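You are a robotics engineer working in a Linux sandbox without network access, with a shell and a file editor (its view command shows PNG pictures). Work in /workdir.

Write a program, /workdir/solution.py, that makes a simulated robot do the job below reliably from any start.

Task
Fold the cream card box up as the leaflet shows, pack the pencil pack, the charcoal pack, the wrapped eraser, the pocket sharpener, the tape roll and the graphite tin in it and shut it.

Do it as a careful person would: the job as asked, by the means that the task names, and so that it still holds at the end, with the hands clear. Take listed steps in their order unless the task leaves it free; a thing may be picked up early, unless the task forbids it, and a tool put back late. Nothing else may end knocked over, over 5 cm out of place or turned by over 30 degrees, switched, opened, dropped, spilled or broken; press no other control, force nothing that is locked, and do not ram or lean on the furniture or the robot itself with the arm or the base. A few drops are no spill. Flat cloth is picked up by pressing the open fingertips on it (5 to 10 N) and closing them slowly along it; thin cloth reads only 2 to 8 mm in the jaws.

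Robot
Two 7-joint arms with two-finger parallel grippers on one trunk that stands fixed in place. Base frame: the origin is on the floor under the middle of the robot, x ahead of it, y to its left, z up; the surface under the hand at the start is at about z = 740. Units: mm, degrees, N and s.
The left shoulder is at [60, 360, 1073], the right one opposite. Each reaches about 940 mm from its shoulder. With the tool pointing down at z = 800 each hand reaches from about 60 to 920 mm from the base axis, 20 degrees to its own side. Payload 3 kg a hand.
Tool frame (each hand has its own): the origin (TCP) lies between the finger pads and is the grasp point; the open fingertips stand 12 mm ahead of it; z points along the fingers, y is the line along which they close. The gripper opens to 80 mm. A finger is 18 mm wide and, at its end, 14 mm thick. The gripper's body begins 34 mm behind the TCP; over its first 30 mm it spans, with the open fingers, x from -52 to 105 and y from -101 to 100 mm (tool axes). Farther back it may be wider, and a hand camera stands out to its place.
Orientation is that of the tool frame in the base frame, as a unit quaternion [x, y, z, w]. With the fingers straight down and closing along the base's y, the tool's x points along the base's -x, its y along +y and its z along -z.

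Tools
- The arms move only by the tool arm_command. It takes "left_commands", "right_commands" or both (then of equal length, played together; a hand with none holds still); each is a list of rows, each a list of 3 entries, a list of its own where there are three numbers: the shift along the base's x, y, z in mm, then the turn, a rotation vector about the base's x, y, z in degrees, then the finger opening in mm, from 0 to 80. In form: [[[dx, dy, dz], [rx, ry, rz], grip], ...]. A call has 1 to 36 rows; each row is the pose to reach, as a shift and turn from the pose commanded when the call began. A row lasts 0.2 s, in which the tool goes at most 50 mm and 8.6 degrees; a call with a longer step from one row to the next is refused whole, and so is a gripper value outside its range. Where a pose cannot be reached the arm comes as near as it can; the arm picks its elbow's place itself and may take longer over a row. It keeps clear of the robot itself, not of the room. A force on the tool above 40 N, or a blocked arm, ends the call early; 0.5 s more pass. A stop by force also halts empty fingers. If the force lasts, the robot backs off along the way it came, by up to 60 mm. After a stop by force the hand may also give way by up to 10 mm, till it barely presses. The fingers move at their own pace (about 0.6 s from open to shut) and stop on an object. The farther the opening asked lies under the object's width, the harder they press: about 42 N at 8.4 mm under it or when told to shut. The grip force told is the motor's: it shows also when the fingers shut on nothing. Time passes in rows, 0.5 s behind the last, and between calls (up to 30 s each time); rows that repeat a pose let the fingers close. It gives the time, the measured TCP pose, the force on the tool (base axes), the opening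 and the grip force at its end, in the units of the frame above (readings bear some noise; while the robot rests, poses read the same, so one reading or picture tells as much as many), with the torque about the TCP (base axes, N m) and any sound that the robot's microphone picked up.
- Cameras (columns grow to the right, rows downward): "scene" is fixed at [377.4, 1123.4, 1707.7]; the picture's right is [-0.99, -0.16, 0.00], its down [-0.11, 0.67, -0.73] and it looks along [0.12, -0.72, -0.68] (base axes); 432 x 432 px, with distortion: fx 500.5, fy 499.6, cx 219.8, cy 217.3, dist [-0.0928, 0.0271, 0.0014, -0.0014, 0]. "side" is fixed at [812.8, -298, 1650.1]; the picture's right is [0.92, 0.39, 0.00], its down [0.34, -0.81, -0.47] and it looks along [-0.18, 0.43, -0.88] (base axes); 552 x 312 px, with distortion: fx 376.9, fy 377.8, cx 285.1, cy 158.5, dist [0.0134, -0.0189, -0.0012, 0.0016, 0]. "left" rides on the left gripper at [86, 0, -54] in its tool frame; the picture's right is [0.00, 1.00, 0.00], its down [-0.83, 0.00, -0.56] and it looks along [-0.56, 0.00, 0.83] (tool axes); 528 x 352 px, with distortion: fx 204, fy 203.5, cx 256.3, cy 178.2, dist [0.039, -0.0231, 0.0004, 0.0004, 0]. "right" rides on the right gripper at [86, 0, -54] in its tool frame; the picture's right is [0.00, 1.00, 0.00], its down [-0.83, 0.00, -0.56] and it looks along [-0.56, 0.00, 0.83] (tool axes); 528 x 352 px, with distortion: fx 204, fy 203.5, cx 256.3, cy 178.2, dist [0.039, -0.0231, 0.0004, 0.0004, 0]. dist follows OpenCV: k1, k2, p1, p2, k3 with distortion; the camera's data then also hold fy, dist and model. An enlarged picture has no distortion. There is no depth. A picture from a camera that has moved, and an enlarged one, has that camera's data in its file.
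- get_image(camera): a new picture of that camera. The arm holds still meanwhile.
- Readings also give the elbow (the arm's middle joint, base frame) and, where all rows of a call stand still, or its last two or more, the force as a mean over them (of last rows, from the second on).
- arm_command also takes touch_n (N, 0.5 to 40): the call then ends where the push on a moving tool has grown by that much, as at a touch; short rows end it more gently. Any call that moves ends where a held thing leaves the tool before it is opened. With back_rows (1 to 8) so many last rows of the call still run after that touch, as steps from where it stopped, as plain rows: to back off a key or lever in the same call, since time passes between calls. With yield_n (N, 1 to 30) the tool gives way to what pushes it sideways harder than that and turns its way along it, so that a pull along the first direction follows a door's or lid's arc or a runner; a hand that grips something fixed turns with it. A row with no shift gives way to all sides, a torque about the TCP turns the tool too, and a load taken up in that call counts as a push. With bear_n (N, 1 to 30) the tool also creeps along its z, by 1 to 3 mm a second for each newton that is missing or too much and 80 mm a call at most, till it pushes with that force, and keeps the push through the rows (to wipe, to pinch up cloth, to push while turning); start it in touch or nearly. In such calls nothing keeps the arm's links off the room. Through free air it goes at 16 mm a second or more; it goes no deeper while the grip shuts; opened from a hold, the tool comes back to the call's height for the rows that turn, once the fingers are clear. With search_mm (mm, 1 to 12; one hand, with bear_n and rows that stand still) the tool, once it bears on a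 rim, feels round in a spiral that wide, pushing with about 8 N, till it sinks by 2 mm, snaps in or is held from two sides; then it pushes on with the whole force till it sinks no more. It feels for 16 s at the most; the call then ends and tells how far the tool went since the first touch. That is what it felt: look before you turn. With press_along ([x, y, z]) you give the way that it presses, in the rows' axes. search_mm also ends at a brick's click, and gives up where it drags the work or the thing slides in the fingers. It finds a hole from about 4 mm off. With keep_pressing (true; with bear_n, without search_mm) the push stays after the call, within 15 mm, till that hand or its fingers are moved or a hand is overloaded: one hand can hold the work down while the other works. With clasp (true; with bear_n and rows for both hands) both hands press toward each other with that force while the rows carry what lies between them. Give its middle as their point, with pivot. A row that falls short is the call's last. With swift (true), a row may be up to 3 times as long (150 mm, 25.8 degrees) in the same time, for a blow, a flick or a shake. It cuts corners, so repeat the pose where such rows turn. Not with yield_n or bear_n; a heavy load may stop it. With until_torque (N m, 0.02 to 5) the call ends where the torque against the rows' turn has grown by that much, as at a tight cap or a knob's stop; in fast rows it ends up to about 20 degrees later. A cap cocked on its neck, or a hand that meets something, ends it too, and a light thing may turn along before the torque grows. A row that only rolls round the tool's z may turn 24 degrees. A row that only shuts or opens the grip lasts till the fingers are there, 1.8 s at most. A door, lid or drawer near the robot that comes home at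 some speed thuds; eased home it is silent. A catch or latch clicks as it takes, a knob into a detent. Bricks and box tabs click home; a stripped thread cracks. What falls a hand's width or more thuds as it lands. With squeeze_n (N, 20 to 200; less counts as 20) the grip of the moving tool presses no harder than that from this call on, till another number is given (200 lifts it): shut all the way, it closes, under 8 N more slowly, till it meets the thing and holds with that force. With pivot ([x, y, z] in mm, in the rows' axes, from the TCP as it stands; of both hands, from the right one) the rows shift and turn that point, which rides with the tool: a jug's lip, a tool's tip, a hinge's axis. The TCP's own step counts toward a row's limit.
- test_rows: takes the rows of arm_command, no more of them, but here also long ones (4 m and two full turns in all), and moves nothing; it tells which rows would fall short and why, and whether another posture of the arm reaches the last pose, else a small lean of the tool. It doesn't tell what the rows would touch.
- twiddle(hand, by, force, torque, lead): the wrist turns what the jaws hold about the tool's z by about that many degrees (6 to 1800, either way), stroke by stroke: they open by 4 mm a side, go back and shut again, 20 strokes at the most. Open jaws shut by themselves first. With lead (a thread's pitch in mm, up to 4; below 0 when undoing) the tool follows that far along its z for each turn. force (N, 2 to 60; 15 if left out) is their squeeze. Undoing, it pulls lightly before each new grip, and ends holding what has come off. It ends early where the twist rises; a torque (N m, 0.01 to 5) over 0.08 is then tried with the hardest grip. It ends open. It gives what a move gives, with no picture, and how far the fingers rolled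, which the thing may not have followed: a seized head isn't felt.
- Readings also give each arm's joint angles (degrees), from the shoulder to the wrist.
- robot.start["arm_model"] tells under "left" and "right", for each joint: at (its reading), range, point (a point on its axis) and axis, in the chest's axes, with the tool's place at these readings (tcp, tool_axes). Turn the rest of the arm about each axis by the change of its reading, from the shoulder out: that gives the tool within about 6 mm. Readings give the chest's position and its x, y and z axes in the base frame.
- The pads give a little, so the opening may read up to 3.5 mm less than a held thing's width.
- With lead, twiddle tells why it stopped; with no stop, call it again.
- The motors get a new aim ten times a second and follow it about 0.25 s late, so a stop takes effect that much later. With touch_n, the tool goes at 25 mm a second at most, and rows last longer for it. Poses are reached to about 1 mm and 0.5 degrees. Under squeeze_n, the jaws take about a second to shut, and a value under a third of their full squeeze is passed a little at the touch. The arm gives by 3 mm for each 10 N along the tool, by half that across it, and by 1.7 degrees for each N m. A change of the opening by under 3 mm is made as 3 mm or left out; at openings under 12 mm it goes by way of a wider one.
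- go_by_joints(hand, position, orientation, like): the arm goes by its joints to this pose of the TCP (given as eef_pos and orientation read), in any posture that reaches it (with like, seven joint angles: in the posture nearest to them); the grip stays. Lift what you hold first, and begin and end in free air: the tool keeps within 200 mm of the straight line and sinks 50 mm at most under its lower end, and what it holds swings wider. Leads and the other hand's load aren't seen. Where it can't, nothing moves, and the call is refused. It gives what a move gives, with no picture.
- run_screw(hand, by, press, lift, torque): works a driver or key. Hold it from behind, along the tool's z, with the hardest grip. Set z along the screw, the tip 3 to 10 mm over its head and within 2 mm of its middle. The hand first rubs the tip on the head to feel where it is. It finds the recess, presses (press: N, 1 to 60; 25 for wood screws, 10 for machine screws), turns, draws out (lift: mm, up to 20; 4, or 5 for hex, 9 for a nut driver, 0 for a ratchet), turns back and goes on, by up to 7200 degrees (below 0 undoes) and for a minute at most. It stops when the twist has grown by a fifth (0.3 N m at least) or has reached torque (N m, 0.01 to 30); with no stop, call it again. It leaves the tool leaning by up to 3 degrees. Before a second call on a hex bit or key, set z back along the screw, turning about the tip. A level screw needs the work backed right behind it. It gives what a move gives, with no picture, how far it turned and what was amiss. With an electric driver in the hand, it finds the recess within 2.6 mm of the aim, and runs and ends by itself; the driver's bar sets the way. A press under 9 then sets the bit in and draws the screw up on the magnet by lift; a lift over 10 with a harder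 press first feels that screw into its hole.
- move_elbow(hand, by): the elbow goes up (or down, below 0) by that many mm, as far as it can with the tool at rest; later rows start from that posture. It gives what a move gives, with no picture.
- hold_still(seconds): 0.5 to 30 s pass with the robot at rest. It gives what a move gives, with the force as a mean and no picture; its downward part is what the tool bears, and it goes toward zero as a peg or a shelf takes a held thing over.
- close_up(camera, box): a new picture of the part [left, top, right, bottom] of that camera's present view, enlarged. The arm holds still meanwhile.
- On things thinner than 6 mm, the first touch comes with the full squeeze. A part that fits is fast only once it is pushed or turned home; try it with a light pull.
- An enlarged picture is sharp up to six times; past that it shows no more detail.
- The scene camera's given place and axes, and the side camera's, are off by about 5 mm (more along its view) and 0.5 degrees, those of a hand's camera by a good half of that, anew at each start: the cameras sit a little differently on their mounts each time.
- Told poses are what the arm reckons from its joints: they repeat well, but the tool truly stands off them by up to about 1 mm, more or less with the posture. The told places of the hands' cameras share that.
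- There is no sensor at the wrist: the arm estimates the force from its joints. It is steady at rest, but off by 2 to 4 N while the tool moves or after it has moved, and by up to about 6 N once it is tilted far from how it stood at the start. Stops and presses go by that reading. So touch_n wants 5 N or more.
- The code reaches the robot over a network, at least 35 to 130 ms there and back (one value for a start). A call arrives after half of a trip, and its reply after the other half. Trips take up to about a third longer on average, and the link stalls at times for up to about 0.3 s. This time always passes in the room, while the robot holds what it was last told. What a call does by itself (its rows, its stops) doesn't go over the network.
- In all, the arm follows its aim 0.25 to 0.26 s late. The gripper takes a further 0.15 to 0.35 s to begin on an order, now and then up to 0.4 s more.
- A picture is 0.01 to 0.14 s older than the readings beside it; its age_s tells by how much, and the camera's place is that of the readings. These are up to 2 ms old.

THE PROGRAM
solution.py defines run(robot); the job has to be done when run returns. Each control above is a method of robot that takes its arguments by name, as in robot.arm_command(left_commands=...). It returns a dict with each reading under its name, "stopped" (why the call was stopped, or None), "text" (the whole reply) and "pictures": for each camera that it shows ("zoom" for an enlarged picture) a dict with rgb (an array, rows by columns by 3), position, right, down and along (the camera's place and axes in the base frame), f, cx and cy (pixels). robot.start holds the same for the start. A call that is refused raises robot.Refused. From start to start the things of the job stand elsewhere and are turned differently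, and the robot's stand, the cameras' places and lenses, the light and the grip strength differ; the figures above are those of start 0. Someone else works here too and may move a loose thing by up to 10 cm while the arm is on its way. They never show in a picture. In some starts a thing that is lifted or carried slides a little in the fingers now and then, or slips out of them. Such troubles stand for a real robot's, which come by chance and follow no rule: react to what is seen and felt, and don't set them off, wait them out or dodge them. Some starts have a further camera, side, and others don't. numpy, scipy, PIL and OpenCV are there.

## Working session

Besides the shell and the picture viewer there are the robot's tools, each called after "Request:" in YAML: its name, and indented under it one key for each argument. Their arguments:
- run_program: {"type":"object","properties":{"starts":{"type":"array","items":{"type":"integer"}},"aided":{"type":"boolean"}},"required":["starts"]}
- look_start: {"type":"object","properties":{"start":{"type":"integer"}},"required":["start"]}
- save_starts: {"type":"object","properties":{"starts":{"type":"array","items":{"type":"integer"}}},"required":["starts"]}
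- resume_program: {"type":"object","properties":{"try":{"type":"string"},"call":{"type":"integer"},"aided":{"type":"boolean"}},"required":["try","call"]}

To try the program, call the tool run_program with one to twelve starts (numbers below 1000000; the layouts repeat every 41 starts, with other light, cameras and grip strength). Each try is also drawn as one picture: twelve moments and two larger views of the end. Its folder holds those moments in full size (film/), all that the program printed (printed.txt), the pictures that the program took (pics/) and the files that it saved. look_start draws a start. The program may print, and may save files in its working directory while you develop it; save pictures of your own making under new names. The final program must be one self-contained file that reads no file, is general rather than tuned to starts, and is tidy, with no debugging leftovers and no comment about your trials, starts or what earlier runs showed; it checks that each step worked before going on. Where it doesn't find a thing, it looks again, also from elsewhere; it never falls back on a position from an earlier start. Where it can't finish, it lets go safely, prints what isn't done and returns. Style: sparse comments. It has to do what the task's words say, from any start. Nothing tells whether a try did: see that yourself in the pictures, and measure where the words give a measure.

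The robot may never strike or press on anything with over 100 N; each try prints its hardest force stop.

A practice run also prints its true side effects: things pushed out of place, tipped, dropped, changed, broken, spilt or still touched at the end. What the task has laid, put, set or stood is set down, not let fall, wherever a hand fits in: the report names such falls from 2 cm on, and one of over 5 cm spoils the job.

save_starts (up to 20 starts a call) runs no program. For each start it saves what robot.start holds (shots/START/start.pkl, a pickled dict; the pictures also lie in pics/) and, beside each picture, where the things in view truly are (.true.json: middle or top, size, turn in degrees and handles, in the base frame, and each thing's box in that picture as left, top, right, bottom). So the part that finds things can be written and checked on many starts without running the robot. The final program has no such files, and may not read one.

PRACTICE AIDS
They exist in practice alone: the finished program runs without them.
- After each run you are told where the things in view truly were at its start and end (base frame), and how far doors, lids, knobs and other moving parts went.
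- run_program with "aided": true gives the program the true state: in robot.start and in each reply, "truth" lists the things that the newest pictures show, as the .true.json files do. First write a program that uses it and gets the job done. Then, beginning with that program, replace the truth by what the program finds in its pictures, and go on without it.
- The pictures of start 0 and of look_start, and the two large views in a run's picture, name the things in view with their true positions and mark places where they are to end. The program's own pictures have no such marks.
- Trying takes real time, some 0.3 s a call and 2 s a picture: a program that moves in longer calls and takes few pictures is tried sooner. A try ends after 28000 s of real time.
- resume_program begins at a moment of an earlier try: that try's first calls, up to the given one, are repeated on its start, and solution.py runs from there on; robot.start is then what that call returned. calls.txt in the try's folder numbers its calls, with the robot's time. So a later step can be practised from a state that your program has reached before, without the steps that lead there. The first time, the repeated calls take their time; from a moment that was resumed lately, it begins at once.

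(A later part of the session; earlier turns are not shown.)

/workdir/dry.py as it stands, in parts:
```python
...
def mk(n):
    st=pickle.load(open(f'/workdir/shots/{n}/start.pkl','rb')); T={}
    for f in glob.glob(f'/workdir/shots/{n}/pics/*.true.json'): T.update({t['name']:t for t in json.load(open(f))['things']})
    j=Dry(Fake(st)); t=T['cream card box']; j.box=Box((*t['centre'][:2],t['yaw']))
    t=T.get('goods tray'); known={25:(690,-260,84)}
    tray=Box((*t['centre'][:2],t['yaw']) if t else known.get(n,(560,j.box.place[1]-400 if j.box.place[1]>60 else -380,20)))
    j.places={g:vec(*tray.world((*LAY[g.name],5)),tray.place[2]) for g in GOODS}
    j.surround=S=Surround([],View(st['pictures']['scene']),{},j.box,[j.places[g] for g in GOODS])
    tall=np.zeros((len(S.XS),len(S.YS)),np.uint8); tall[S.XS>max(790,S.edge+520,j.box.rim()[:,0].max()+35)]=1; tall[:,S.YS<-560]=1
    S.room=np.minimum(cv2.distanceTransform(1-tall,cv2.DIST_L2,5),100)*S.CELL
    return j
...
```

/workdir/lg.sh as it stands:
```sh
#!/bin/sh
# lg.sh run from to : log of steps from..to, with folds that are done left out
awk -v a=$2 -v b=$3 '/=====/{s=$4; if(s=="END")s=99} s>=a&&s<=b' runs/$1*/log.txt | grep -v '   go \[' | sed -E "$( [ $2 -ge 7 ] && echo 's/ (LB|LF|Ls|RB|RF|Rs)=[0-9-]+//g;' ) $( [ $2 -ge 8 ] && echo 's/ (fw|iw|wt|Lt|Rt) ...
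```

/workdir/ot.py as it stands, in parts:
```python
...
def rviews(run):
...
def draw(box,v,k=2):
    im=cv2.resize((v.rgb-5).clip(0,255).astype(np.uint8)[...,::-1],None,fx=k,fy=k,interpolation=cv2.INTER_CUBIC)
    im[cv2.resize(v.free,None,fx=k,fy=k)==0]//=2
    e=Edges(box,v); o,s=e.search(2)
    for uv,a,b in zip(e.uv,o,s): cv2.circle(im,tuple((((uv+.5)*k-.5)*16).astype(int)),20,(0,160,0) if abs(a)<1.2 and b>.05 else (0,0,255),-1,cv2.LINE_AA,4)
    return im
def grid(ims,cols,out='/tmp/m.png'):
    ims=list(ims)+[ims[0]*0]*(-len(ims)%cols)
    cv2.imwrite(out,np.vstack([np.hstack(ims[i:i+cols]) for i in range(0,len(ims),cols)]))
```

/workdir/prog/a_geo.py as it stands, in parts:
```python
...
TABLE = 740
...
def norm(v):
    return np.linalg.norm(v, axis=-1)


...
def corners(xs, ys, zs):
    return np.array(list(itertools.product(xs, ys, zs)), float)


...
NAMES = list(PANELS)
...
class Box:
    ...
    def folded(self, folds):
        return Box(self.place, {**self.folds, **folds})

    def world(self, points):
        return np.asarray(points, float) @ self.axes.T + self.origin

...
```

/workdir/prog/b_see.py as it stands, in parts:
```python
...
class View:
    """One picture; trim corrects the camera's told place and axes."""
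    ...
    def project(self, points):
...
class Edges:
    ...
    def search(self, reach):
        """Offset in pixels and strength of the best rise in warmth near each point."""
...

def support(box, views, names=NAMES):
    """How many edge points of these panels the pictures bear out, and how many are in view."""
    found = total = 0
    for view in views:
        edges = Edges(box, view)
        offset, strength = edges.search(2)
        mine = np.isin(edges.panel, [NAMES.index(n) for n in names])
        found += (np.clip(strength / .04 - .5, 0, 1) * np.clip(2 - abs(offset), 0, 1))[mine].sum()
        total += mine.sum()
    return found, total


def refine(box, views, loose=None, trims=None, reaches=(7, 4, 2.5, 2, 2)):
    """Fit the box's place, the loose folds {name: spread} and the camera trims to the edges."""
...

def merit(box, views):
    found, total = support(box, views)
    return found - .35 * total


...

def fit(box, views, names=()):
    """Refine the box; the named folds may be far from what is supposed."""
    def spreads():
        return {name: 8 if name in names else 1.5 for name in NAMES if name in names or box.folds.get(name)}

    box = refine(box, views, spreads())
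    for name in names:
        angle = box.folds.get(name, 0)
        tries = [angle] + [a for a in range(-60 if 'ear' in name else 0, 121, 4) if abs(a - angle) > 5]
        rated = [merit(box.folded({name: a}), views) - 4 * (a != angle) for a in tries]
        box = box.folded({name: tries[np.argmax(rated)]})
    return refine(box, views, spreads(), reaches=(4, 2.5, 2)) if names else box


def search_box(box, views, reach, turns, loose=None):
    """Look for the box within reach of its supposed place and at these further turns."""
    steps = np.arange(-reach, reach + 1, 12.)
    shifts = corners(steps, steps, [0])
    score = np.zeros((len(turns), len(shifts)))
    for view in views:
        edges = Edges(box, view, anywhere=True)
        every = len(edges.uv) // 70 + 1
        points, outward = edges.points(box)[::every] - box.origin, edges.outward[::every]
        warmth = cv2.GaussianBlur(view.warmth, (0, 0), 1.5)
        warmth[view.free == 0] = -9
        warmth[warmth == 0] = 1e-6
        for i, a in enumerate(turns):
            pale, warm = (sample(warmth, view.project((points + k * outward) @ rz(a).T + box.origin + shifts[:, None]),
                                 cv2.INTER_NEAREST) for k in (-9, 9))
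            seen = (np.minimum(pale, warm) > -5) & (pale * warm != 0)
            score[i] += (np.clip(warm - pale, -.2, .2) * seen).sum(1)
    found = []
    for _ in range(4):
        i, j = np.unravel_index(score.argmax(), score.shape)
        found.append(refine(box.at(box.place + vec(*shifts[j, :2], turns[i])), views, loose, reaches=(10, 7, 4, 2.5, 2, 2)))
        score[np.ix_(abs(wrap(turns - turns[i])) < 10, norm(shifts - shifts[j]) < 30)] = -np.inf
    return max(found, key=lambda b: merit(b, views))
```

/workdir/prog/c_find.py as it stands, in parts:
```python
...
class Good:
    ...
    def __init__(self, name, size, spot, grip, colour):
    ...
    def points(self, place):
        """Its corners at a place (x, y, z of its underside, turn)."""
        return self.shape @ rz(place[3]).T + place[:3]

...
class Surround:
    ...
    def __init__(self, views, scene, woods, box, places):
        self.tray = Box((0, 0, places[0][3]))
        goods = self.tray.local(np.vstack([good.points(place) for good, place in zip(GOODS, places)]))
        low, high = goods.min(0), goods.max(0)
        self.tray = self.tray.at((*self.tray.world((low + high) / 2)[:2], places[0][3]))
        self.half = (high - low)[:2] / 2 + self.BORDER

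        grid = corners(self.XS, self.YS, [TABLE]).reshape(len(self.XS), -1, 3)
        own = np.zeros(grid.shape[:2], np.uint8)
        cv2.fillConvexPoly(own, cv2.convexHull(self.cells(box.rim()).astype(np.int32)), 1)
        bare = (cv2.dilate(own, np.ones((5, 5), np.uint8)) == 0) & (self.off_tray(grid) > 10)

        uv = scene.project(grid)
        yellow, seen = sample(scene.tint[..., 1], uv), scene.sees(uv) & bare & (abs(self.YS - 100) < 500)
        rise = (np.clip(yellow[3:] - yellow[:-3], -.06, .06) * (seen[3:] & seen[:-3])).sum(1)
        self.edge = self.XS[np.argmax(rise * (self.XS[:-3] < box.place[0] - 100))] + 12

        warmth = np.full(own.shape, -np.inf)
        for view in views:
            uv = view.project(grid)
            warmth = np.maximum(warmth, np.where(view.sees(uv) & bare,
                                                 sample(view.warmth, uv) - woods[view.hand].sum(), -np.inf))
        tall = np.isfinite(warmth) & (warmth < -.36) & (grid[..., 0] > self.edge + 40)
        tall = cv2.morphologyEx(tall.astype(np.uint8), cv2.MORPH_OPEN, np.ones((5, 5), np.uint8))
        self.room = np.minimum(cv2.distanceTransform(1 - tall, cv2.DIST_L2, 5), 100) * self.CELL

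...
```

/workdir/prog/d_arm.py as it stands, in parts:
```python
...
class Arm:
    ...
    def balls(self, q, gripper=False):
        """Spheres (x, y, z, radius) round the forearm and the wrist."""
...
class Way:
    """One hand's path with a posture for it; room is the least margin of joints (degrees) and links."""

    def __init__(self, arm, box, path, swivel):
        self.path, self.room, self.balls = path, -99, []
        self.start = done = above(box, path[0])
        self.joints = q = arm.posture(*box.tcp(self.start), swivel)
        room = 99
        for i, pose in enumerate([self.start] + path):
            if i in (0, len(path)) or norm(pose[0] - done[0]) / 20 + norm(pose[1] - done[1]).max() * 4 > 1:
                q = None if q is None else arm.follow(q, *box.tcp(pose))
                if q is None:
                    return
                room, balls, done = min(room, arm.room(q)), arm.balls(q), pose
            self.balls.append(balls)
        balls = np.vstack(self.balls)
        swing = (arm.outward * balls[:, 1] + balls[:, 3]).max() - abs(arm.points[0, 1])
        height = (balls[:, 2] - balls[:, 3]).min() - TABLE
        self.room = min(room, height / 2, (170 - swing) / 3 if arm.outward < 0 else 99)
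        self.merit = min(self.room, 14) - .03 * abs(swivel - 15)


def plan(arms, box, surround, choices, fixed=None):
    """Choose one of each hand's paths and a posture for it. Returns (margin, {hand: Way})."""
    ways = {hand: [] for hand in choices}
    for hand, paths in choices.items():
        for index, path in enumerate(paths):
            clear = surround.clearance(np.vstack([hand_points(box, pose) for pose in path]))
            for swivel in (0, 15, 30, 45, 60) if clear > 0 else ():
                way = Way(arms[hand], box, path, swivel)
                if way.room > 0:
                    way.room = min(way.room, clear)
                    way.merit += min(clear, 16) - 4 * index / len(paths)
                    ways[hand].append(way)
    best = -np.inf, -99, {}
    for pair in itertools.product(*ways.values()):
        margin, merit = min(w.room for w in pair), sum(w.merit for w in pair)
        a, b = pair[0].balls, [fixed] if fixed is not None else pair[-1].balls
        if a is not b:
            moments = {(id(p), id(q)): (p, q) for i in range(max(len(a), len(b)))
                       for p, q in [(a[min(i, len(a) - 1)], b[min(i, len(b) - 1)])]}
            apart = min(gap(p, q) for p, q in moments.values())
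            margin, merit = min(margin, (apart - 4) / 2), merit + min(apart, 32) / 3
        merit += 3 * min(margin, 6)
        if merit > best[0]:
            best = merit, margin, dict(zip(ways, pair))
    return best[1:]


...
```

```bash
cd /workdir && grep -n "def wings2" -A62 exp/steps.py | cut -c1-200; grep -n "def close2" -A36 exp/steps.py | cut -c1-200
```

```text
212:def wings2(b,top=108):
213-    bw,lid=lid_state(b)
214-    P=lambda m,*a,**k: wing_pose(m,bw,lid,*a,**k)
215-    for m in (1,-1):
216-        h=HAND[m]
217-        b.move(**{h:[P(m,a,0) for a in np.linspace(12,top,13)[1:]]},w=8.5,hold=8); b.st('top'); b.q()
218-        b.move(**{h:[P(m,a,0) for a in np.linspace(top,60,7)[1:]]},w=8.5,hold=1)
219-        b.move(**{h:(None,None,46)},hold=3)
220-        b.move(**{h:[P(m,60,46,60),P(m,30,46,60),P(m,0,46,40,n=4)]},v=15,hold=1); b.st('side'); b.pic(h)
221-        b.move(**{h:P(m,0,46,-12,n=4)},v=5,hold=1); b.st('d12')
222-        b.strict=False; b.move(**{h:P(m,0,26,-12,n=11)},v=3,hold=3); b.strict=True; b.st('26')
223-        b.move(**{h:P(m,0,26,-28,n=11)},v=4,hold=1); b.st('d28')
224-        shut(b,h,16); b.st('16'); b.move(**{h:P(m,0,16,-28,n=5)},v=3); b.st('n5')
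225-        shut(b,h,0,hold=10); b.st('shut'); log(b.last[h+'_grip_width']); b.pic(h); lid_state(b)
226-    b.move(left=(None,None,30),right=(None,None,30),hold=3); b.st('open')
227-    b.move(**{HAND[m]:[P(m,0,30,-15,n=10),P(m,0,30,45,n=10)] for m in (1,-1)},v=8); b.pic('left'); b.pic('right'); b.st('out'); lid_state(b); b.pic('scene')
228-def pusher(bw,lid,r,lean=65,g=0,push=0):
229-    """left fingertips on the lid's outer face, r from its hinge"""
230-    ang={'bw':bw,'lid':lid}; R=tool(270,-lean); n=panel_T(ang)['lid'][0][:,2]
231-    c=R.apply(V(9,0,0))*np.clip((180-lean-bw-lid)/10,-1,1)
232-    return (meet(ang,'lid',spot(ang,'lid',0,123.6+r)-c-40*n,n,R,g,1,push),R,g)
233-def tucker(th,f,r,lean=32,g=50,push=0):
234-    ang={'bw':90,'lid':th,'flap':f}; R=tool(90,-lean); n=panel_T(ang)['flap'][0][:,2]
235-    return (spot(ang,'flap',0,266.8+r)+push*n-R.apply(V(9,0,0)),R,g)
236-def stopper(d=0,lean=62,g=50,z=46):
237-    R=tool(90,-lean); return (V(0,-77.8-d,z)-R.apply(V(9,0,0)),R,g)
238-def settle(b,n=2,tol=.7,lim=12,**P):
239-    """correct for the arm's give"""
240-    for i in range(n):
241-        e={h:q[0]-b.local(h)[0] for h,q in P.items()}
242-        if max(np.linalg.norm(x) for x in e.values())<tol: break
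243-        b.move(**{h:(b.local(h,True)[0]+e[h],) for h in P},v=3,hold=2)
244-def to_B(b,x=520,y=200,yaw=-15):
245-    b.move(left=up(b.local('left',True),150),right=up(b.local('right',True),150))
246-    b.joints('left',V(450,520,1000),tool(180))
247-    k=stage(b,right=[[front_hold(0,30,150),front_hold(0,30)]]); b.pic('right'); b.frame()
248-    b.move(right=front_hold(0,30),v=20); b.move(right=(None,None,0),hold=4,squeeze_n=200); b.st('pinch')
249-    slide(b,'right',x,y,yaw)
250-    b.move(right=(None,None,30),hold=3); b.move(right=up(b.local('right',True),100),v=30); b.pic('right'); b.frame()
251-def close(b,r=52):
252-    bw=37
253-    P=[pusher(*a) for a in ((bw,0,132),(46,2,131),(55,3,130),(65,5,128),(75,6,125),(80,6,90),(86,6,65),(90,10,r),(90,20,r),(90,30,r),(90,40,r),(90,50,r),(90,60,r),(90,68,r))]
254-    p0=(P[0][0]+V(0,30,-10),*P[0][1:])
255-    stage(b,left=[[up(p0,100),p0]+P[::3]],right=[[up(stopper(15),80),stopper(),tucker(68,104,25)]]); b.q(); b.pic('scene')
256-    b.move(left=p0,right=stopper(15),v=20); b.move(left=P[0],right=stopper(0.5),v=8,hold=1); b.st('touch'); b.pic('right')
257-    for i,j in ((1,5),(5,8),(8,10),(10,12),(12,14)):
258-        b.move(left=P[i:j],v=10 if j<11 else 4,hold=1); b.st(f'p{j}')
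259-    settle(b,left=P[-1]); b.pic('right'); b.st('68')
260-    t0=tucker(68,56,30)
261-    b.move(right=[stopper(30),(t0[0]+V(0,-22,-5),*t0[1:]),(t0[0]+V(0,-8,8),)],v=12); b.st('away'); b.pic('right')
262-    b.move(right=t0,v=5,hold=1); b.st('t56')
263-    for f,rr,k in ((70,29,2),(85,28,4),(104,25,7)):
264-        b.move(right=tucker(68,f,rr,push=k),v=3,hold=2); b.st(f't{f}')
265-    b.pic('right')
266-    for th,f,rr in ((73,104,23),(78,100,19)):
267-        b.move(left=pusher(90,th,r,push=5),right=tucker(th,f,rr,push=7),v=3,hold=2); b.st(f'd{th}')
268-    b.move(right=(b.local('right',True)[0]+V(0,-25,10),),v=5,hold=1); b.st('off'); b.pic('right')
269-    top=lambda z:(V(0,-50,z),tool(90,-25),50)
270-    b.move(right=[up(b.local('right',True),35),top(100),top(84)],v=12); b.move(right=top(50),v=3,hold=8); b.st('press')
271-    b.move(right=top(150),left=up(b.local('left',True),100),v=15); b.pic('right'); b.st('free')
272-    b.r.hold_still(seconds=20); b.n+=1; b.pic('right'); b.pic('scene'); b.st('later')
273-def claw(th,yaw=0,d=(0,0),g=70,x=0):
274-    n=V(cos(th),sin(th)); lam=np.degrees(np.arccos((V(1.3,-6.9)@n-1.3)/g))-th
278:def close2(b):
279-    p=b.local('left',True)[0]
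280-    b.move(left=[(p+V(0,30,12),),(p+V(0,80,40),)],v=12,hold=1); b.st('rel'); lid_state(b)
281-    y=180*stage(b,left=[[claw(50,y,(70,60)),claw(50,y),claw(90,y)] for y in (0,180)])['left']; b.q(); b.pic('left'); b.st('staged')
282-    b.move(left=[claw(50,y,(40,15)),claw(50,y,(15,0)),claw(50,y,(0,0))],v=8,hold=1); b.st('c50')
283-    b.move(left=[claw(a,y,(-1,0)) for a in (56,62,67)],v=4,w=3,hold=2); b.st('c67'); b.pic('right')
284-    b.move(right=[stopper(30),corner(-105,90),corner(-90,93)],v=12); b.st('away')
285-    for yy,z in ((-83,92),(-74,88),(-65,85),(-56,84)):
286-        b.move(right=corner(yy,z),v=3,hold=2); b.st(f't{yy}')
287-    b.pic('right')
288-    for th,z in ((73,75),(79,66)):
289-        b.move(left=claw(th,y,(-1,0)),right=corner(-57,z),v=3,w=2,hold=2); b.st(f'd{th}')
290-    b.move(right=corner(-90,70),v=5,hold=1); b.st('off'); b.pic('right')
291-    b.move(left=[claw(a,y,(-1,0)) for a in (85,91,95)],v=3,w=2,hold=2); b.st('c95')
292-    b.move(left=[claw(90,y,(10,10)),claw(90,y,(90,100))],v=15,hold=3); b.st('left up')
293-    top=lambda z:(V(0,-55,z),tool(90,-50),50)
294-    b.move(right=[corner(-90,90),top(80)],v=12); b.move(right=top(52),v=3,hold=8); b.st('press')
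295-    b.move(right=top(150),v=15); b.pic('right'); b.st('free')
296-    b.r.hold_still(seconds=20); b.n+=1; b.pic('right'); b.pic('scene'); b.st('later')
```

```bash
cd /workdir
./lg.sh 061_start2 9 9 | sed -E 's/L\[[^R]*R/R/' | cut -c1-150; ./lg.sh 061_start25 18 18 | head -14 | sed -E 's/^[0-9 ]+ (look|stage|spot)/\1/' | cut -c1-170; python3 - <<'E'
import json
for s,name,a,b in ((2,'charcoal pack',240,258),(25,'pencil pack',222,232)):
  p=None
  for l in open(f'runs/061_start{s}/replies.txt'):
    r=json.loads(l)
    if a<=r['n']<=b:
        t=[x for x in r.get('truth') or [] if x['name']==name]
        if t and t[0]['centre']!=p: p=t[0]['centre']; print(s,r['n'],r.get('right_eef_pos'),r.get('right_grip_width'),p,t[0]['yaw'],t[0]['tilt'])
E
```

```text
241 441 ===== 9 pack the charcoal pack (real 701 cpu 34)
241 441 stage 15 [6 10 15 138 -5 32 -80]
245 446 look [521 199.8 -13.7] [228.1 349] | box[1.2 -0.5]-0.3/0
246 446 spot charcoal pack [520.3 -177.4 745 104.6] 0.95 err [-0.7 1.6 0] -0 tilt 0
249 454 gripped R[88.5 -366.5 11.1][0.3 0.5 1]25 box[1.2 -0.5]-0.3/0
250 458 over R[0 40.9 69.8][1.3 0.3 0.5]25 box[1.2 -0.5]-0.3/0
251 461 down R[0.5 41.5 25.5][-0.9 -1.1 5]25 box[1.2 -0.5]-0.3/0
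255 464 look [521.3 199.6 -13.7] [286.9 490] | box[0.8 -0.4]-0.3/0
256 464 spot charcoal pack [559.7 240.2 759.6 -4] 0.60 err [25.7 1.2 -0.4] 10 tilt 0
256 464 !! TROUBLE the charcoal pack is not in the box
256 464 R[0.1 40.8 129.9][1 -0.6 -0.5]33 box[0.8 -0.4]-0.3/0
263 473 over [521.3 199.3 -13.8] [569.7 1026] | box[0.7 -0.1]-0.2/0
263 473 stage 27 [42 58 15 58 -14 66 -120]
268 506 look [521.6 199.8 -13.7] [328.6 541] | box[0.6 -0.7]-0.3/0
272 511 spot charcoal pack [531.3 245.4 759.6 164.9] 0.83 err [-2.7 6.4 -0.4] -1 tilt 0
272 511 !! TROUBLE the charcoal pack has been moved
272 511 R[56.5 14.3 219.8][-0.1 1.2 -0.6]43 box[0.6 -0.7]-0.3/0
279 521 over [521 199.6 -13.9] [562.4 1025] | box[1.1 -0.3]-0.1/0
268 530 ===== 9 pack the charcoal pack (real 826 cpu 99)
268 530 stage 15 [-5 25 15 115 -10 41 -72]
272 534 look [516.3 197.6 -15.5] [201.2 299] | box[1.8 -0.1]-0.5/0
273 534 spot charcoal pack [657.4 -262.4 745 83.9] 0.95 err [0.4 1.6 0] -0 tilt 0
276 542 gripped R[259.5 -404.4 11.1][-0.1 0.6 2]25 box[1.8 -0.1]-0.5/0
277 547 over R[0.7 41.5 69.8][-1.1 -1.3 -0.2]25 box[1.8 -0.1]-0.5/0
278 550 >> arm_command stopped in row 11 (right hand): the force on the tool changed by as much as was asked; the commanded pose now lies on the row's
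278 550 down R[0.5 42.5 26][-0.3 -0.1 2.1]25 box[1.8 -0.1]-0.5/0
282 553 look [516.3 197.3 -15.6] [217.8 453] | box[1.7 0.1]-0.4/0
283 553 spot charcoal pack [533.3 234.9 759.6 163.9] 0.88 err [3.3 -3.1 -0.4] -0 tilt 0
547 1125 ===== 18 shut the lid (real 1898 cpu 245)
stage 18 [-25 3 15 120 39 82 -40] [31 5 15 127 85 21 74]
look [523.2 199.8 -14.9] Lw=99 Rw=101 bw=47 flap=56 lid=33 [276.7 655] | box[-2.4 0.6]-0.1/0 Lw=96 Rw=99 flap=54 lid=31
554 1140 >> arm_command stopped in row 7 (left hand): the force on the tool passed its limit at 54 N (the readings are from after the stop); the commanded pose is now the
554 1140 !! TROUBLE a move was stopped (stopped in row 7 (left hand): the force on the tool passed its limit at 54 N (the readings are from after the stop); the commanded
554 1140 L[1.9 102.5 101.3][1.9 5.4 6.2]70 R[1 -115.7 84][1.4 1.1 0.5]50 box[-1.2 -0.1]-0.1/0 Lw=96 Rw=99 flap=66 lid=90
565 1156 over [520.4 202.5 -15.3] Lw=97 Rw=102 bw=48 flap=53 lid=20 [354.4 969] | box[1.2 -2.3]0.3/0 Lw=96 Rw=99 flap=55 lid=41
stage 18 [-26 3 15 120 39 82 -40] [32 5 15 128 87 20 73]
look [521.2 197.8 -14.8] Lw=97 Rw=102 bw=45 flap=59 lid=21 [203.1 772] | box[-0.8 2.1]-0.2/0 Lw=96 Rw=99 flap=55 lid=41
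570 1192 !! TROUBLE the box was lost from view
570 1192 L[-0.1 122.9 307.1][0.6 3.8 2.1]70 R[0.6 -115.3 279.5][1.5 0.5 2.1]50 box[1.2 -2.3]0.3/0 Lw=96 Rw=99 flap=55 lid=41
578 1204 over [520.5 202.9 -15.1] Lw=96 Rw=85 bw=48 flap=99 lid=19 [300 817] | box[1.2 -2.7]0.1/0 Lw=96 Rw=99 flap=55 lid=41
stage 18 [-25 5 15 122 39 79 -42] [32 8 15 127 92 19 68]
look [522.3 199.7 -14.6] Lw=96 Rw=85 bw=47 flap=99 lid=18 [215 759] | box[-1.4 -0.1]-0.4/0 Lw=96 Rw=99 flap=55 lid=41
2 240 None None [521.0, -179.0, 753.0] 105.0 0
2 249 [520.4, -177.2, 763.1] 24.8 [522.0, -179.0, 754.0] 105.0 0
2 250 [530.7, 239.6, 821.8] 24.8 [533.0, 239.0, 813.0] 166.0 0
2 251 [531.3, 240.0, 777.5] 24.8 [534.0, 240.0, 768.0] 166.0 0
2 252 [531.2, 239.8, 777.6] 32.6 [534.0, 239.0, 768.0] 166.0 0
25 222 None None [596.0, -247.0, 753.0] 84.0 0
25 229 [597.4, -245.4, 813.4] 45.4 [603.0, -276.0, 753.0] 84.0 0
25 230 [597.9, -245.0, 774.4] 45.4 [603.0, -276.0, 754.0] 83.0 0
25 231 [596.7, -244.3, 843.9] 45.4 [603.0, -276.0, 753.0] 83.0 0
```

```bash
cd /workdir && ls runs/057*; grep -E "^ *[0-9]* *(rel|staged|c50|c67|away|t-|d7|off|c95|left up|press|free|later|68|p1)" runs/057*/log.txt | cut -c1-230 | sed -E 's/ (LB|LF|Ls|RB|RF|Rs|fw|iw|wt)=[0-9.-]+//g' | head -30
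```

```text
calls.txt
film
film.png
log.txt
pics
printed.txt
replies.txt
solution.py
states.pkl
319 rel        L[ -1.  105.1 118.5][ 2.7 -0.6  0.5] R[  0.1 -83.2  38.1][ 0.1 -1.3 -1.6] box[0. 0. 1.]-0/0 lid=34.4 flap=55.7 Lw=99.5 Rw=103.4 bw=57.4
322 staged     L[  0.2 123.7 126.1][ 2.2 -0.4  0.6] R[  0.1 -83.2  38.1][ 0.5 -0.9 -1.2] box[0. 0. 1.]-0/0 lid=33.6 flap=55.7 Rw=103.4 Lw=99.5 bw=62.3
323 c50        L[ 0.6 53.3 65.8][1.8 1.1 1.1] R[  0.2 -83.5  38.1][ 0.4 -1.8 -1.1] box[0. 0. 1.]-0/0 lid=49.7 bw=90.5 flap=55.7
324 c67        L[ 0.7 47.1 59.3][0.8 2.8 2. ] R[  0.  -83.9  38.1][ 0.6 -2.4 -1. ] box[ 0.3 -1.   1. ]-0/0 lid=65.8 bw=90.5 flap=55.7
326 away       L[ 0.6 46.6 59.2][ 1.  -0.   2.6] R[  0.2 -96.6  85.2][-0.1 -2.8 -1.1] box[-0.7 -1.2  1. ]-0/0 flap=55.7 lid=65.7 bw=90.5
327 t-83       L[ 0.6 46.7 59.3][0.8 0.6 3. ] R[  0.2 -89.6  84.9][-0.  -2.9 -1.4] box[-0.7 -1.2  1. ]-0/0 flap=58.2 lid=65.6 bw=90.4
328 t-74       L[ 0.7 46.7 59.3][1.  1.4 2.8] R[  0.1 -80.9  81. ][ 0.7 -2.7 -1.6] box[-0.7 -1.2  1. ]-0/0 flap=71.6 lid=65.8 bw=90.3
329 t-65       L[ 0.7 47.6 59.7][0.7 3.2 3.6] R[  0.  -73.3  77.7][ 0.9 -4.8 -0.7] box[ 0.3 -1.   1. ]-0/0 flap=88.1 lid=66.4 bw=89.3
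330 t-56       L[ 0.8 48.3 59.6][1.5 4.4 2.7] R[  0.  -64.8  76.9][-1.  -6.8  0.1] box[ 0.3 -1.   1. ]-0/0 flap=104.2 lid=68.9 bw=87.3
332 d73        L[ 0.6 46.8 56.2][-0.6  5.8  2.9] R[  0.2 -66.1  67.4][-0.5 -6.3 -0.7] box[-0.7 -1.2  1. ]-0/0 flap=107.8 lid=75.6 bw=86.8
333 d79        L[ 0.5 46.2 53.7][0.4 7.6 5.1] R[ -0.  -66.5  57.4][-0.6 -8.  -1.4] box[-0.7 -1.2  1. ]-0/0 flap=113.1 lid=81.3 bw=86.2
334 off        L[ 0.5 43.9 52.9][0.2 1.7 2.7] R[  0.  -96.4  62.8][ 1.4  0.2 -0.1] box[-1.2 -3.4  1. ]-0/0 flap=92.7 lid=81.2 bw=87.0
336 c95        L[ 1.2 42.1 45.4][-2.2  1.3  9.3] R[ -0.2 -96.4  62.8][ 1.3  0.  -0.1] box[ 0.1 -4.1  1. ]-0/0 lid=95.1 bw=87.6 flap=84.6
337 left up    L[  0.2 133.2 145.5][ 1.4 -1.2 -0.2] R[ -0.1 -96.4  62.7][ 1.4 -0.2 -0.5] box[ 0.1 -4.1  1. ]-0/0 flap=84.6 lid=95.1 bw=87.5 Rw=103.0 Lw=99.2
339 press      L[  0.1 133.2 145.4][ 1.7 -1.4  0.1] R[  0.3 -55.9  51.6][-0.8 -1.1 -0.3] box[ 0.1 -4.1  1. ]-0/0 flap=84.6 lid=95.1 Rw=103.0 Lw=99.2
341 free       L[  0.3 133.3 145.4][ 1.6 -1.6 -0.5] R[ -0.2 -55.9 149.1][ 2.  -2.4 -1.6] box[ 0.1 -4.1  1. ]-0/0 lid=95.1 flap=84.6 bw=87.5
344 later      L[  0.3 133.3 145.4][ 1.6 -1.6 -0.5] R[ -0.2 -55.9 149.1][ 2.  -2.4 -1.6] box[ 0.1 -4.1  1. ]-0/0 lid=95.1 flap=84.6 bw=87.5
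```

```bash
cd /workdir && python3 - <<'E'
import re
p='prog/c_find.py'; s=open(p).read()
old=s[s.index("        rise = (np.clip(yellow[3:]"):s.index("        warmth = np.full(own.shape, -np.inf)")]
new='''        wood = np.median(yellow[seen & (norm(grid - box.origin - (50, 0, 0)) < 230)])
        table = np.clip(1 + (yellow - wood) / .2, 0, 1)
        rise = ((table[3:] - table[:-3]) * (seen[3:] & seen[:-3])).sum(1) / (seen[3:].sum(1) + 30)
        self.edge = self.XS[np.argmax(rise * (self.XS[:-3] < box.place[0] - 70))] + 12

'''
s=s.replace(old,new); open(p,'w').write(s)
E
cat > t4_.py <<'E'
from dry import *
ims=[];E=[]
for n in range(40):
    j=mk(n); v=View(j.robot.start['pictures']['scene']); im=np.ascontiguousarray(j.robot.start['pictures']['scene']['rgb'][...,::-1]); S=j.surround
    for uv in v.project(corners([S.edge],np.arange(-500,700,40),[740])): cv2.circle(im,tuple(uv.round().astype(int)),3,(0,0,255),-1)
    ty=S.tray.world(corners((-115,115),(-140,140),[0]))[:,1].min()
    for uv in v.project(corners(np.arange(300,1000,40),[min(-530,ty-100)],[740])): cv2.circle(im,tuple(uv.round().astype(int)),3,(255,0,0),-1)
    im=cv2.resize(im,(200,200),interpolation=cv2.INTER_AREA); cv2.putText(im,str(n),(2,14),0,.5,(0,0,0),2); ims.append(im); E.append(int(S.edge))
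print(E)
cv2.imwrite('/tmp/m.png',np.vstack([np.hstack(ims[i:i+8]) for i in range(0,40,8)]))
E
python3 t4_.py
```

```text
[337, 362, 312, 367, 282, 282, 372, 422, 272, 252, 287, 372, 297, 392, 267, 212, 377, 377, 332, 217, 432, 392, 382, 332, 377, 387, 267, 367, 267, 292, 162, 377, 277, 322, 302, 422, 287, 222, 317, 392]
```

View /tmp/m.png

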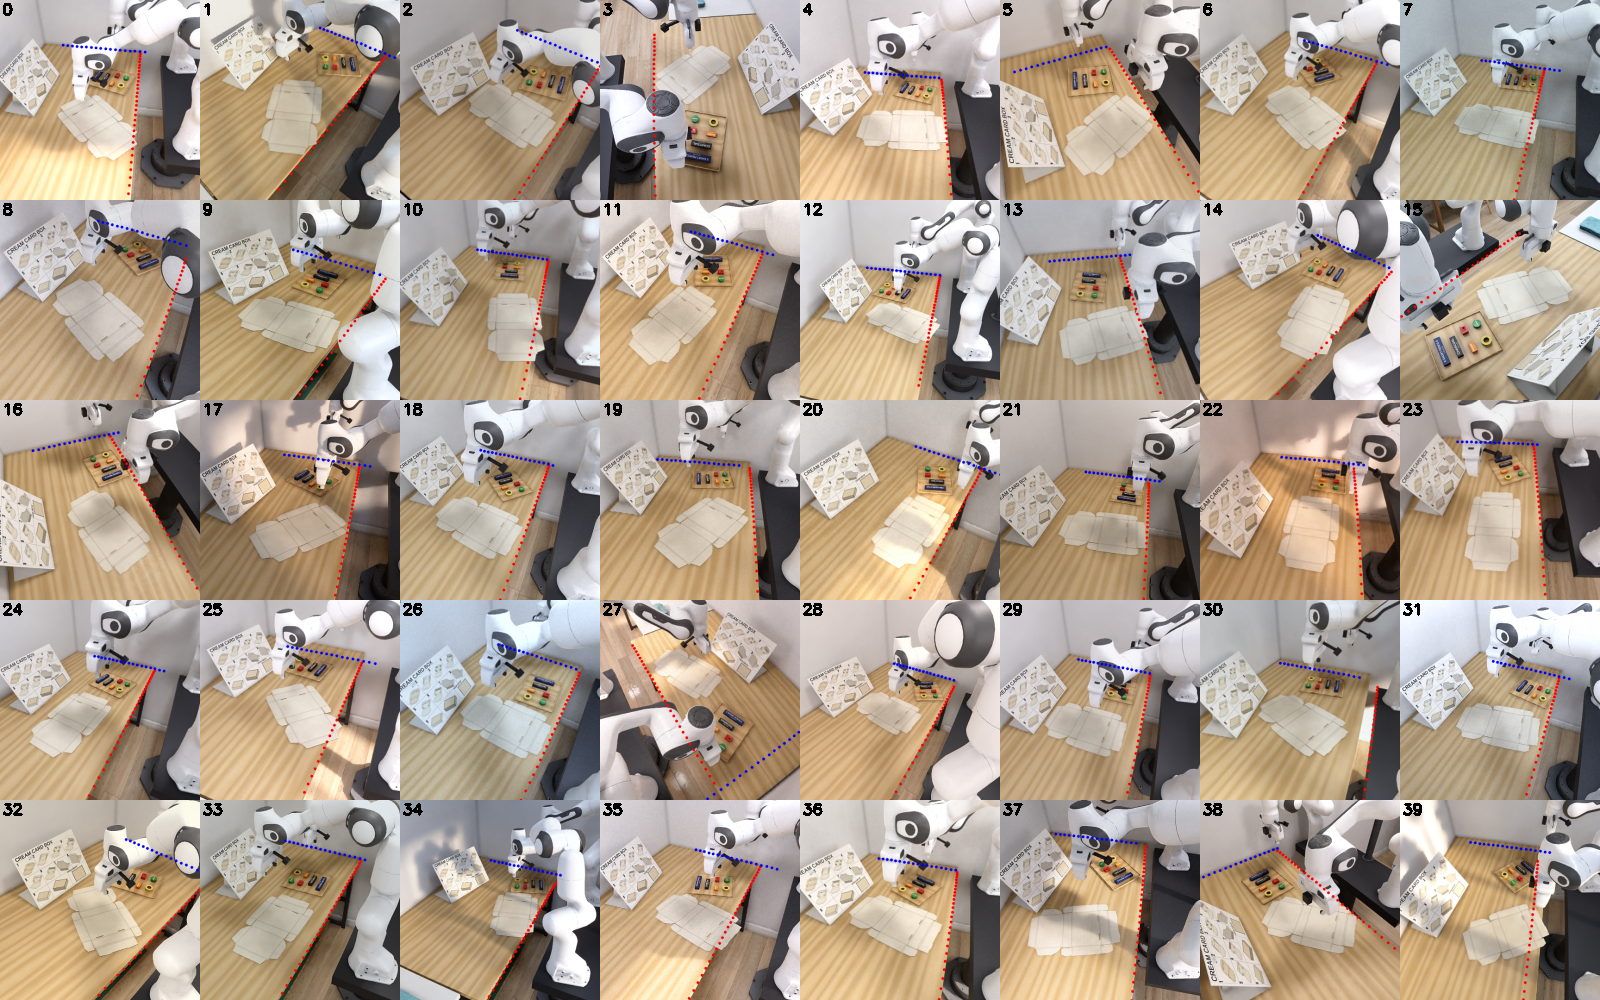

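```bash
cd /workdir && python3 - <<'E'
p='prog/c_find.py'; s=open(p).read()
s=s.replace("self.edge = self.XS[np.argmax(rise * (self.XS[:-3] < box.place[0] - 70))] + 12\n",
"self.edge = self.XS[np.argmax(rise * (self.XS[:-3] > 185) * (self.XS[:-3] < box.place[0] - 70))] + 12\n        self.wall = min(-530, self.tray.world(corners(*np.outer(self.half, (-1, 1)), [0]))[:, 1].min() - 100)\n")
open(p,'w').write(s)
p='prog/d_arm.py'; s=open(p).read()
s=s.replace("def __init__(self, arm, box, path, swivel):","def __init__(self, arm, box, path, swivel, wall):")
s=s.replace("""        swing = (arm.outward * balls[:, 1] + balls[:, 3]).max() - abs(arm.points[0, 1])
        height = (balls[:, 2] - balls[:, 3]).min() - TABLE
        self.room = min(room, height / 2, (170 - swing) / 3 if arm.outward < 0 else 99)
""","""        _, side, height = (balls[:, :3] - balls[:, 3:]).min(0)
        self.room = min(room, (height - TABLE) / 2, (side - wall) / 3)
""")
s=s.replace("Way(arms[hand], box, path, swivel)","Way(arms[hand], box, path, swivel, surround.wall)")
open(p,'w').write(s)
E
cat > t5_.py <<'E'
from ot import *
def groups(run,a,b):
    R=[r for r in rviews(run) if a<=r['n']<=b]; G=[]
    for r in R:
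        if G and r['n']-G[-1][-1]['n']<=2 and np.allclose(r['place'],G[-1][-1]['place']) and r['folds']==G[-1][-1]['folds']: G[-1].append(r)
        else: G.append([r])
    return G
if __name__=='__main__':
    G=groups('061_start0',360,540)
    pick=[g for g in G if g[-1]['n'] in (368,385,442,477,532)]
    ims=[]
    for g in pick:
        t=g[-1]['true']; print(g[-1]['n'],len(g),{k:round(v) for k,v in t.folds.items() if k in('back wall','lid','flap','left wing','right wing')})
        ims+=[draw(t,r['view'],1) for r in g][:4]
    grid([cv2.resize(i,(400,267),interpolation=cv2.INTER_AREA) for i in ims],4)
    t0=time.time(); [support(t,[g[0]['view']]) for _ in range(20)]; print((time.time()-t0)/20)
E
python3 t5_.py
```

```text
368 2 {'back wall': 0, 'lid': 0, 'right wing': 0, 'flap': 1, 'left wing': 0}
385 2 {'back wall': 0, 'lid': 0, 'right wing': 0, 'flap': 55, 'left wing': 0}
442 4 {'back wall': 38, 'lid': 0, 'right wing': 98, 'flap': 54, 'left wing': 77}
477 4 {'back wall': 46, 'lid': 19, 'right wing': 98, 'flap': 54, 'left wing': 74}
532 2 {'back wall': 17, 'lid': 13, 'right wing': 98, 'flap': 50, 'left wing': 74}
0.008891475200653077
```

View /tmp/m.png

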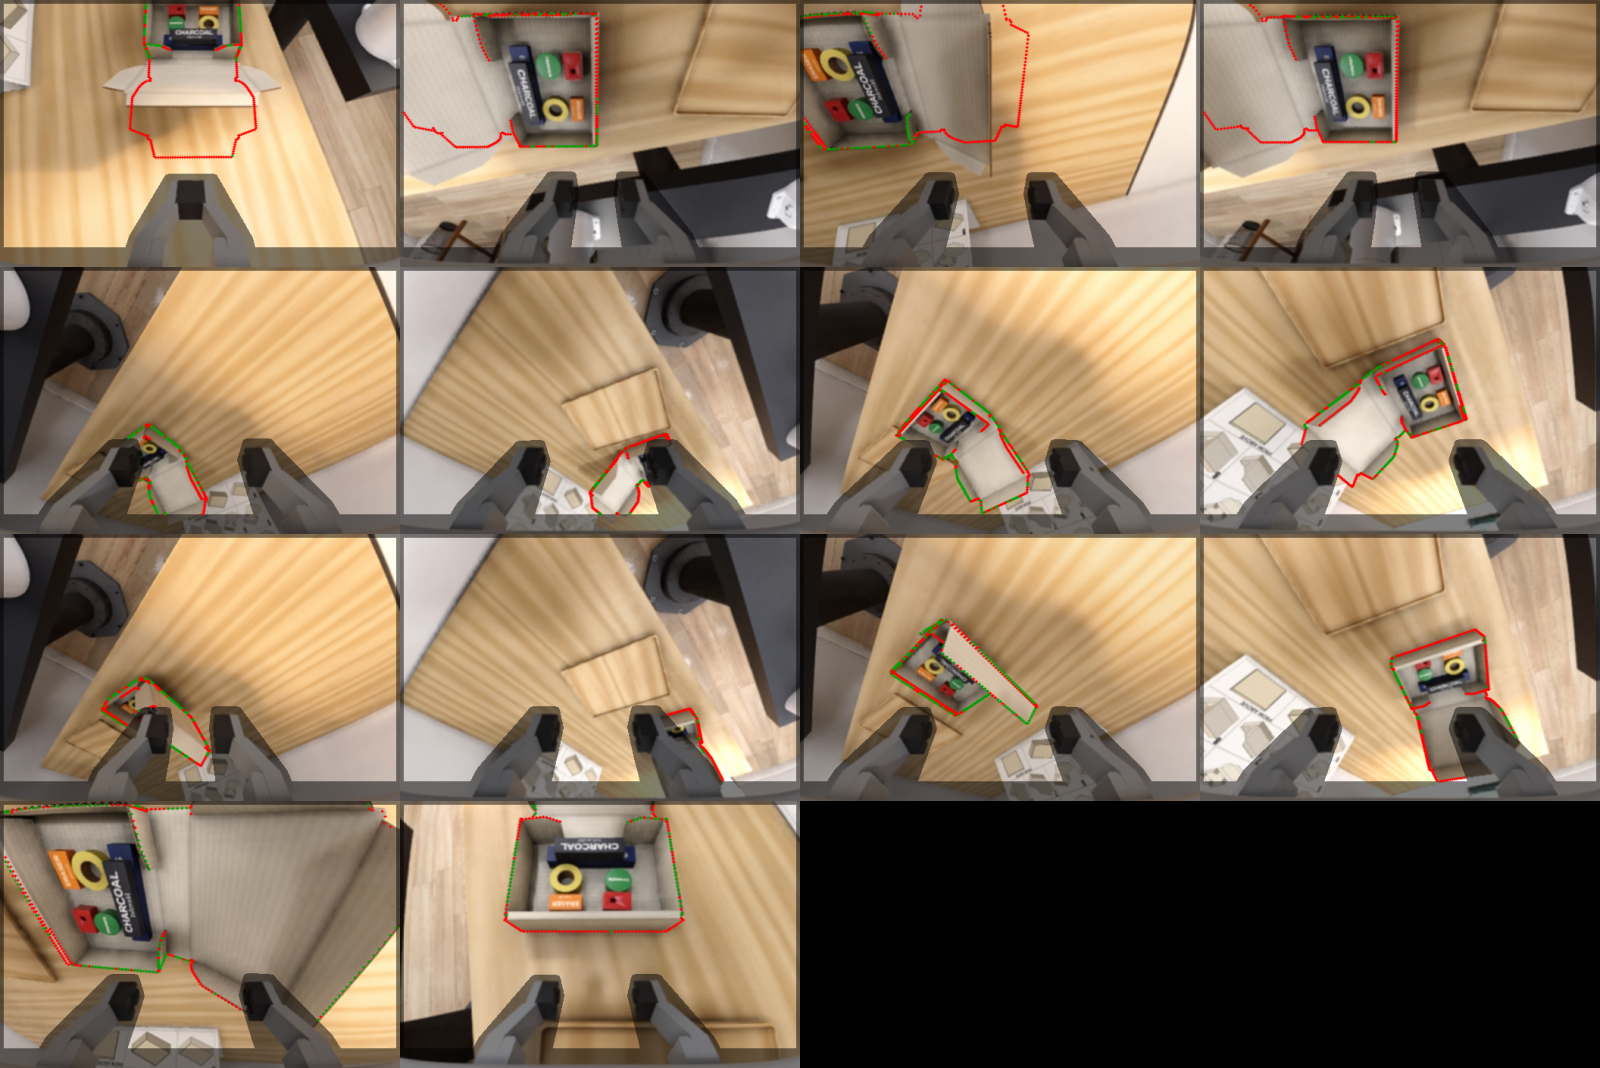

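```bash
cd /workdir && python3 - <<'E'
p='prog/b_see.py'; s=open(p).read()
s=s.replace('''def support(box, views, names=NAMES):''','''def support(box, views, names=NAMES, reach=2):''')
s=s.replace('''        offset, strength = edges.search(2)
        mine''','''        offset, strength = edges.search(reach)
        mine''').replace("np.clip(2 - abs(offset), 0, 1))[mine]","np.clip(2 - 2 * abs(offset) / reach, 0, 1))[mine]")
s=s.replace('''def merit(box, views):
    found, total = support(box, views)
    return found - .35 * total
''','''def merit(box, views, reach=2):
    found, total = support(box, views, reach=reach)
    return found - .25 * total
''')
old=s[s.index("def fit(box"):s.index("def search_box")]
new='''def fit(box, views, names=()):
    """Refine the box; the named folds may be far from what is supposed."""
    def settled(guess):
        loose = {name: 8 if name in names else 1.5 for name in NAMES if name in names or guess.folds.get(name)}
        return refine(guess, views, loose)

    best = settled(box)
    for name in names:
        if name == 'back wall':
            tries = [{name: a, 'lid': b - a} for a in range(0, 91, 15) for b in range(a - 3, a + 100, 5)]
        elif name == 'lid' and 'back wall' in names:
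            continue
        else:
            tries = [{name: a} for a in range(-60 if 'ear' in name else 0, 121, 6)]
        tries.sort(key=lambda folds: -merit(best.folded(folds), views, 4))
        far = [folds for folds in tries[:3] if max(abs(a - best.folds[n]) for n, a in folds.items()) > 7]
        rivals = [settled(Box(place, {**best.folds, **folds})) for folds in far for place in (best.place, box.place)]
        best = max([best] + rivals, key=lambda b: merit(b, views) + 5 * (b is best))
    return best


'''
s=s.replace(old,new); open(p,'w').write(s)
E
cat > t6_.py <<'E'
from t5_ import *
K=('back wall','lid','flap','left wing','right wing')
def one(a):
    run,n,exp,names=a
    g=[g for g in groups(run,n-8,n) if g[-1]['n']==n][0]; t=g[-1]['true']; V=[r['view'] for r in g]
    b=g[-1]['box'].folded(dict(zip(K,exp))); t0=time.process_time()
    f=fit(b,V,names)
    return run,n,len(V),'exp',exp,'fit',[round(f.folds.get(k,0)) for k in K],'true',[round(t.folds.get(k,0)) for k in K],(f.place-t.place),np.array(support(f,V)),f'{time.process_time()-t0:.0f}s'
A=[('061_start0',368,(39,1,0,0,0),K[:2]),('061_start0',368,(0,0,0,0,0),K[:2]),('061_start0',385,(39,0,0,0,0),K[:3]),('061_start0',442,(39,0,55,95,95),K),('061_start0',477,(59,34,55,88,98),K),
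('061_start0',490,(59,34,55,88,98),K),('061_start0',532,(88,92,88,88,98),K[:2]),('061_start25',547,(59,34,55,98,98),K[:2]),('061_start25',547,(88,92,88,98,98),K[:2]),('061_start25',565,(47,33,55,98,98),K),('061_start2',434,(39,0,55,95,95),K),('061_start25',437,(39,0,55,95,95),K)]
if __name__=='__main__':
    from multiprocessing import Pool
    with Pool(2) as P:
        for r in P.imap(one,A): print(*r)
E
OMP_NUM_THREADS=1 python3 t6_.py
```

```text
061_start0 368 2 exp (39, 1, 0, 0, 0) fit [40, 0, 0, 0, 0] true [0, 0, 1, 0, 0] [ 0.8 -1.2 -0.2] [319. 500.] 3s
061_start0 368 2 exp (0, 0, 0, 0, 0) fit [40, 0, 0, 0, 0] true [0, 0, 1, 0, 0] [ 0.7 -1.2 -0.2] [316.8 501. ] 3s
061_start0 385 2 exp (39, 0, 0, 0, 0) fit [40, 0, 55, 0, 0] true [0, 0, 55, 0, 0] [ 0.1 -0.7  0.1] [322. 561.] 4s
061_start0 442 4 exp (39, 0, 55, 95, 95) fit [72, 75, 31, 95, 95] true [38, 0, 54, 77, 98] [-7.4 58.7 10. ] [ 56. 699.] 14s
061_start0 477 4 exp (59, 34, 55, 88, 98) fit [40, 28, 53, 100, 95] true [46, 19, 54, 74, 98] [0.5 3.9 0. ] [475.9 954. ] 12s
061_start0 490 4 exp (59, 34, 55, 88, 98) fit [105, 74, 75, 76, 116] true [35, 18, 55, 74, 98] [15.7 57.2 -0.3] [ 305.2 1042. ] 13s
061_start0 532 2 exp (88, 92, 88, 88, 98) fit [16, 15, 88, 89, 98] true [17, 13, 50, 74, 98] [1.5 2.6 0.3] [211.4 472. ] 4s
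061_start25 547 2 exp (59, 34, 55, 98, 98) fit [45, 35, 55, 100, 99] true [91, 31, 54, 96, 99] [ 1.9 -2.   0.3] [312.5 575. ] 3s
061_start25 547 2 exp (88, 92, 88, 98, 98) fit [43, 36, 88, 98, 100] true [91, 31, 54, 96, 99] [ 2.3 -2.7  0. ] [280.5 545. ] 3s
061_start25 565 4 exp (47, 33, 55, 98, 98) fit [21, 41, 55, 96, 97] true [20, 41, 55, 96, 99] [-0.8  2.2  0.3] [520.7 989. ] 10s
061_start2 434 4 exp (39, 0, 55, 95, 95) fit [56, 85, 54, 95, 95] true [36, 0, 54, 79, 99] [ 5.8 56.3 -0.5] [122.9 732. ] 13s
061_start25 437 4 exp (39, 0, 55, 95, 95) fit [95, 54, 17, 95, 60] true [36, 0, 54, 80, 99] [ 6.9 60.7  0.4] [103.2 673. ] 12s
```

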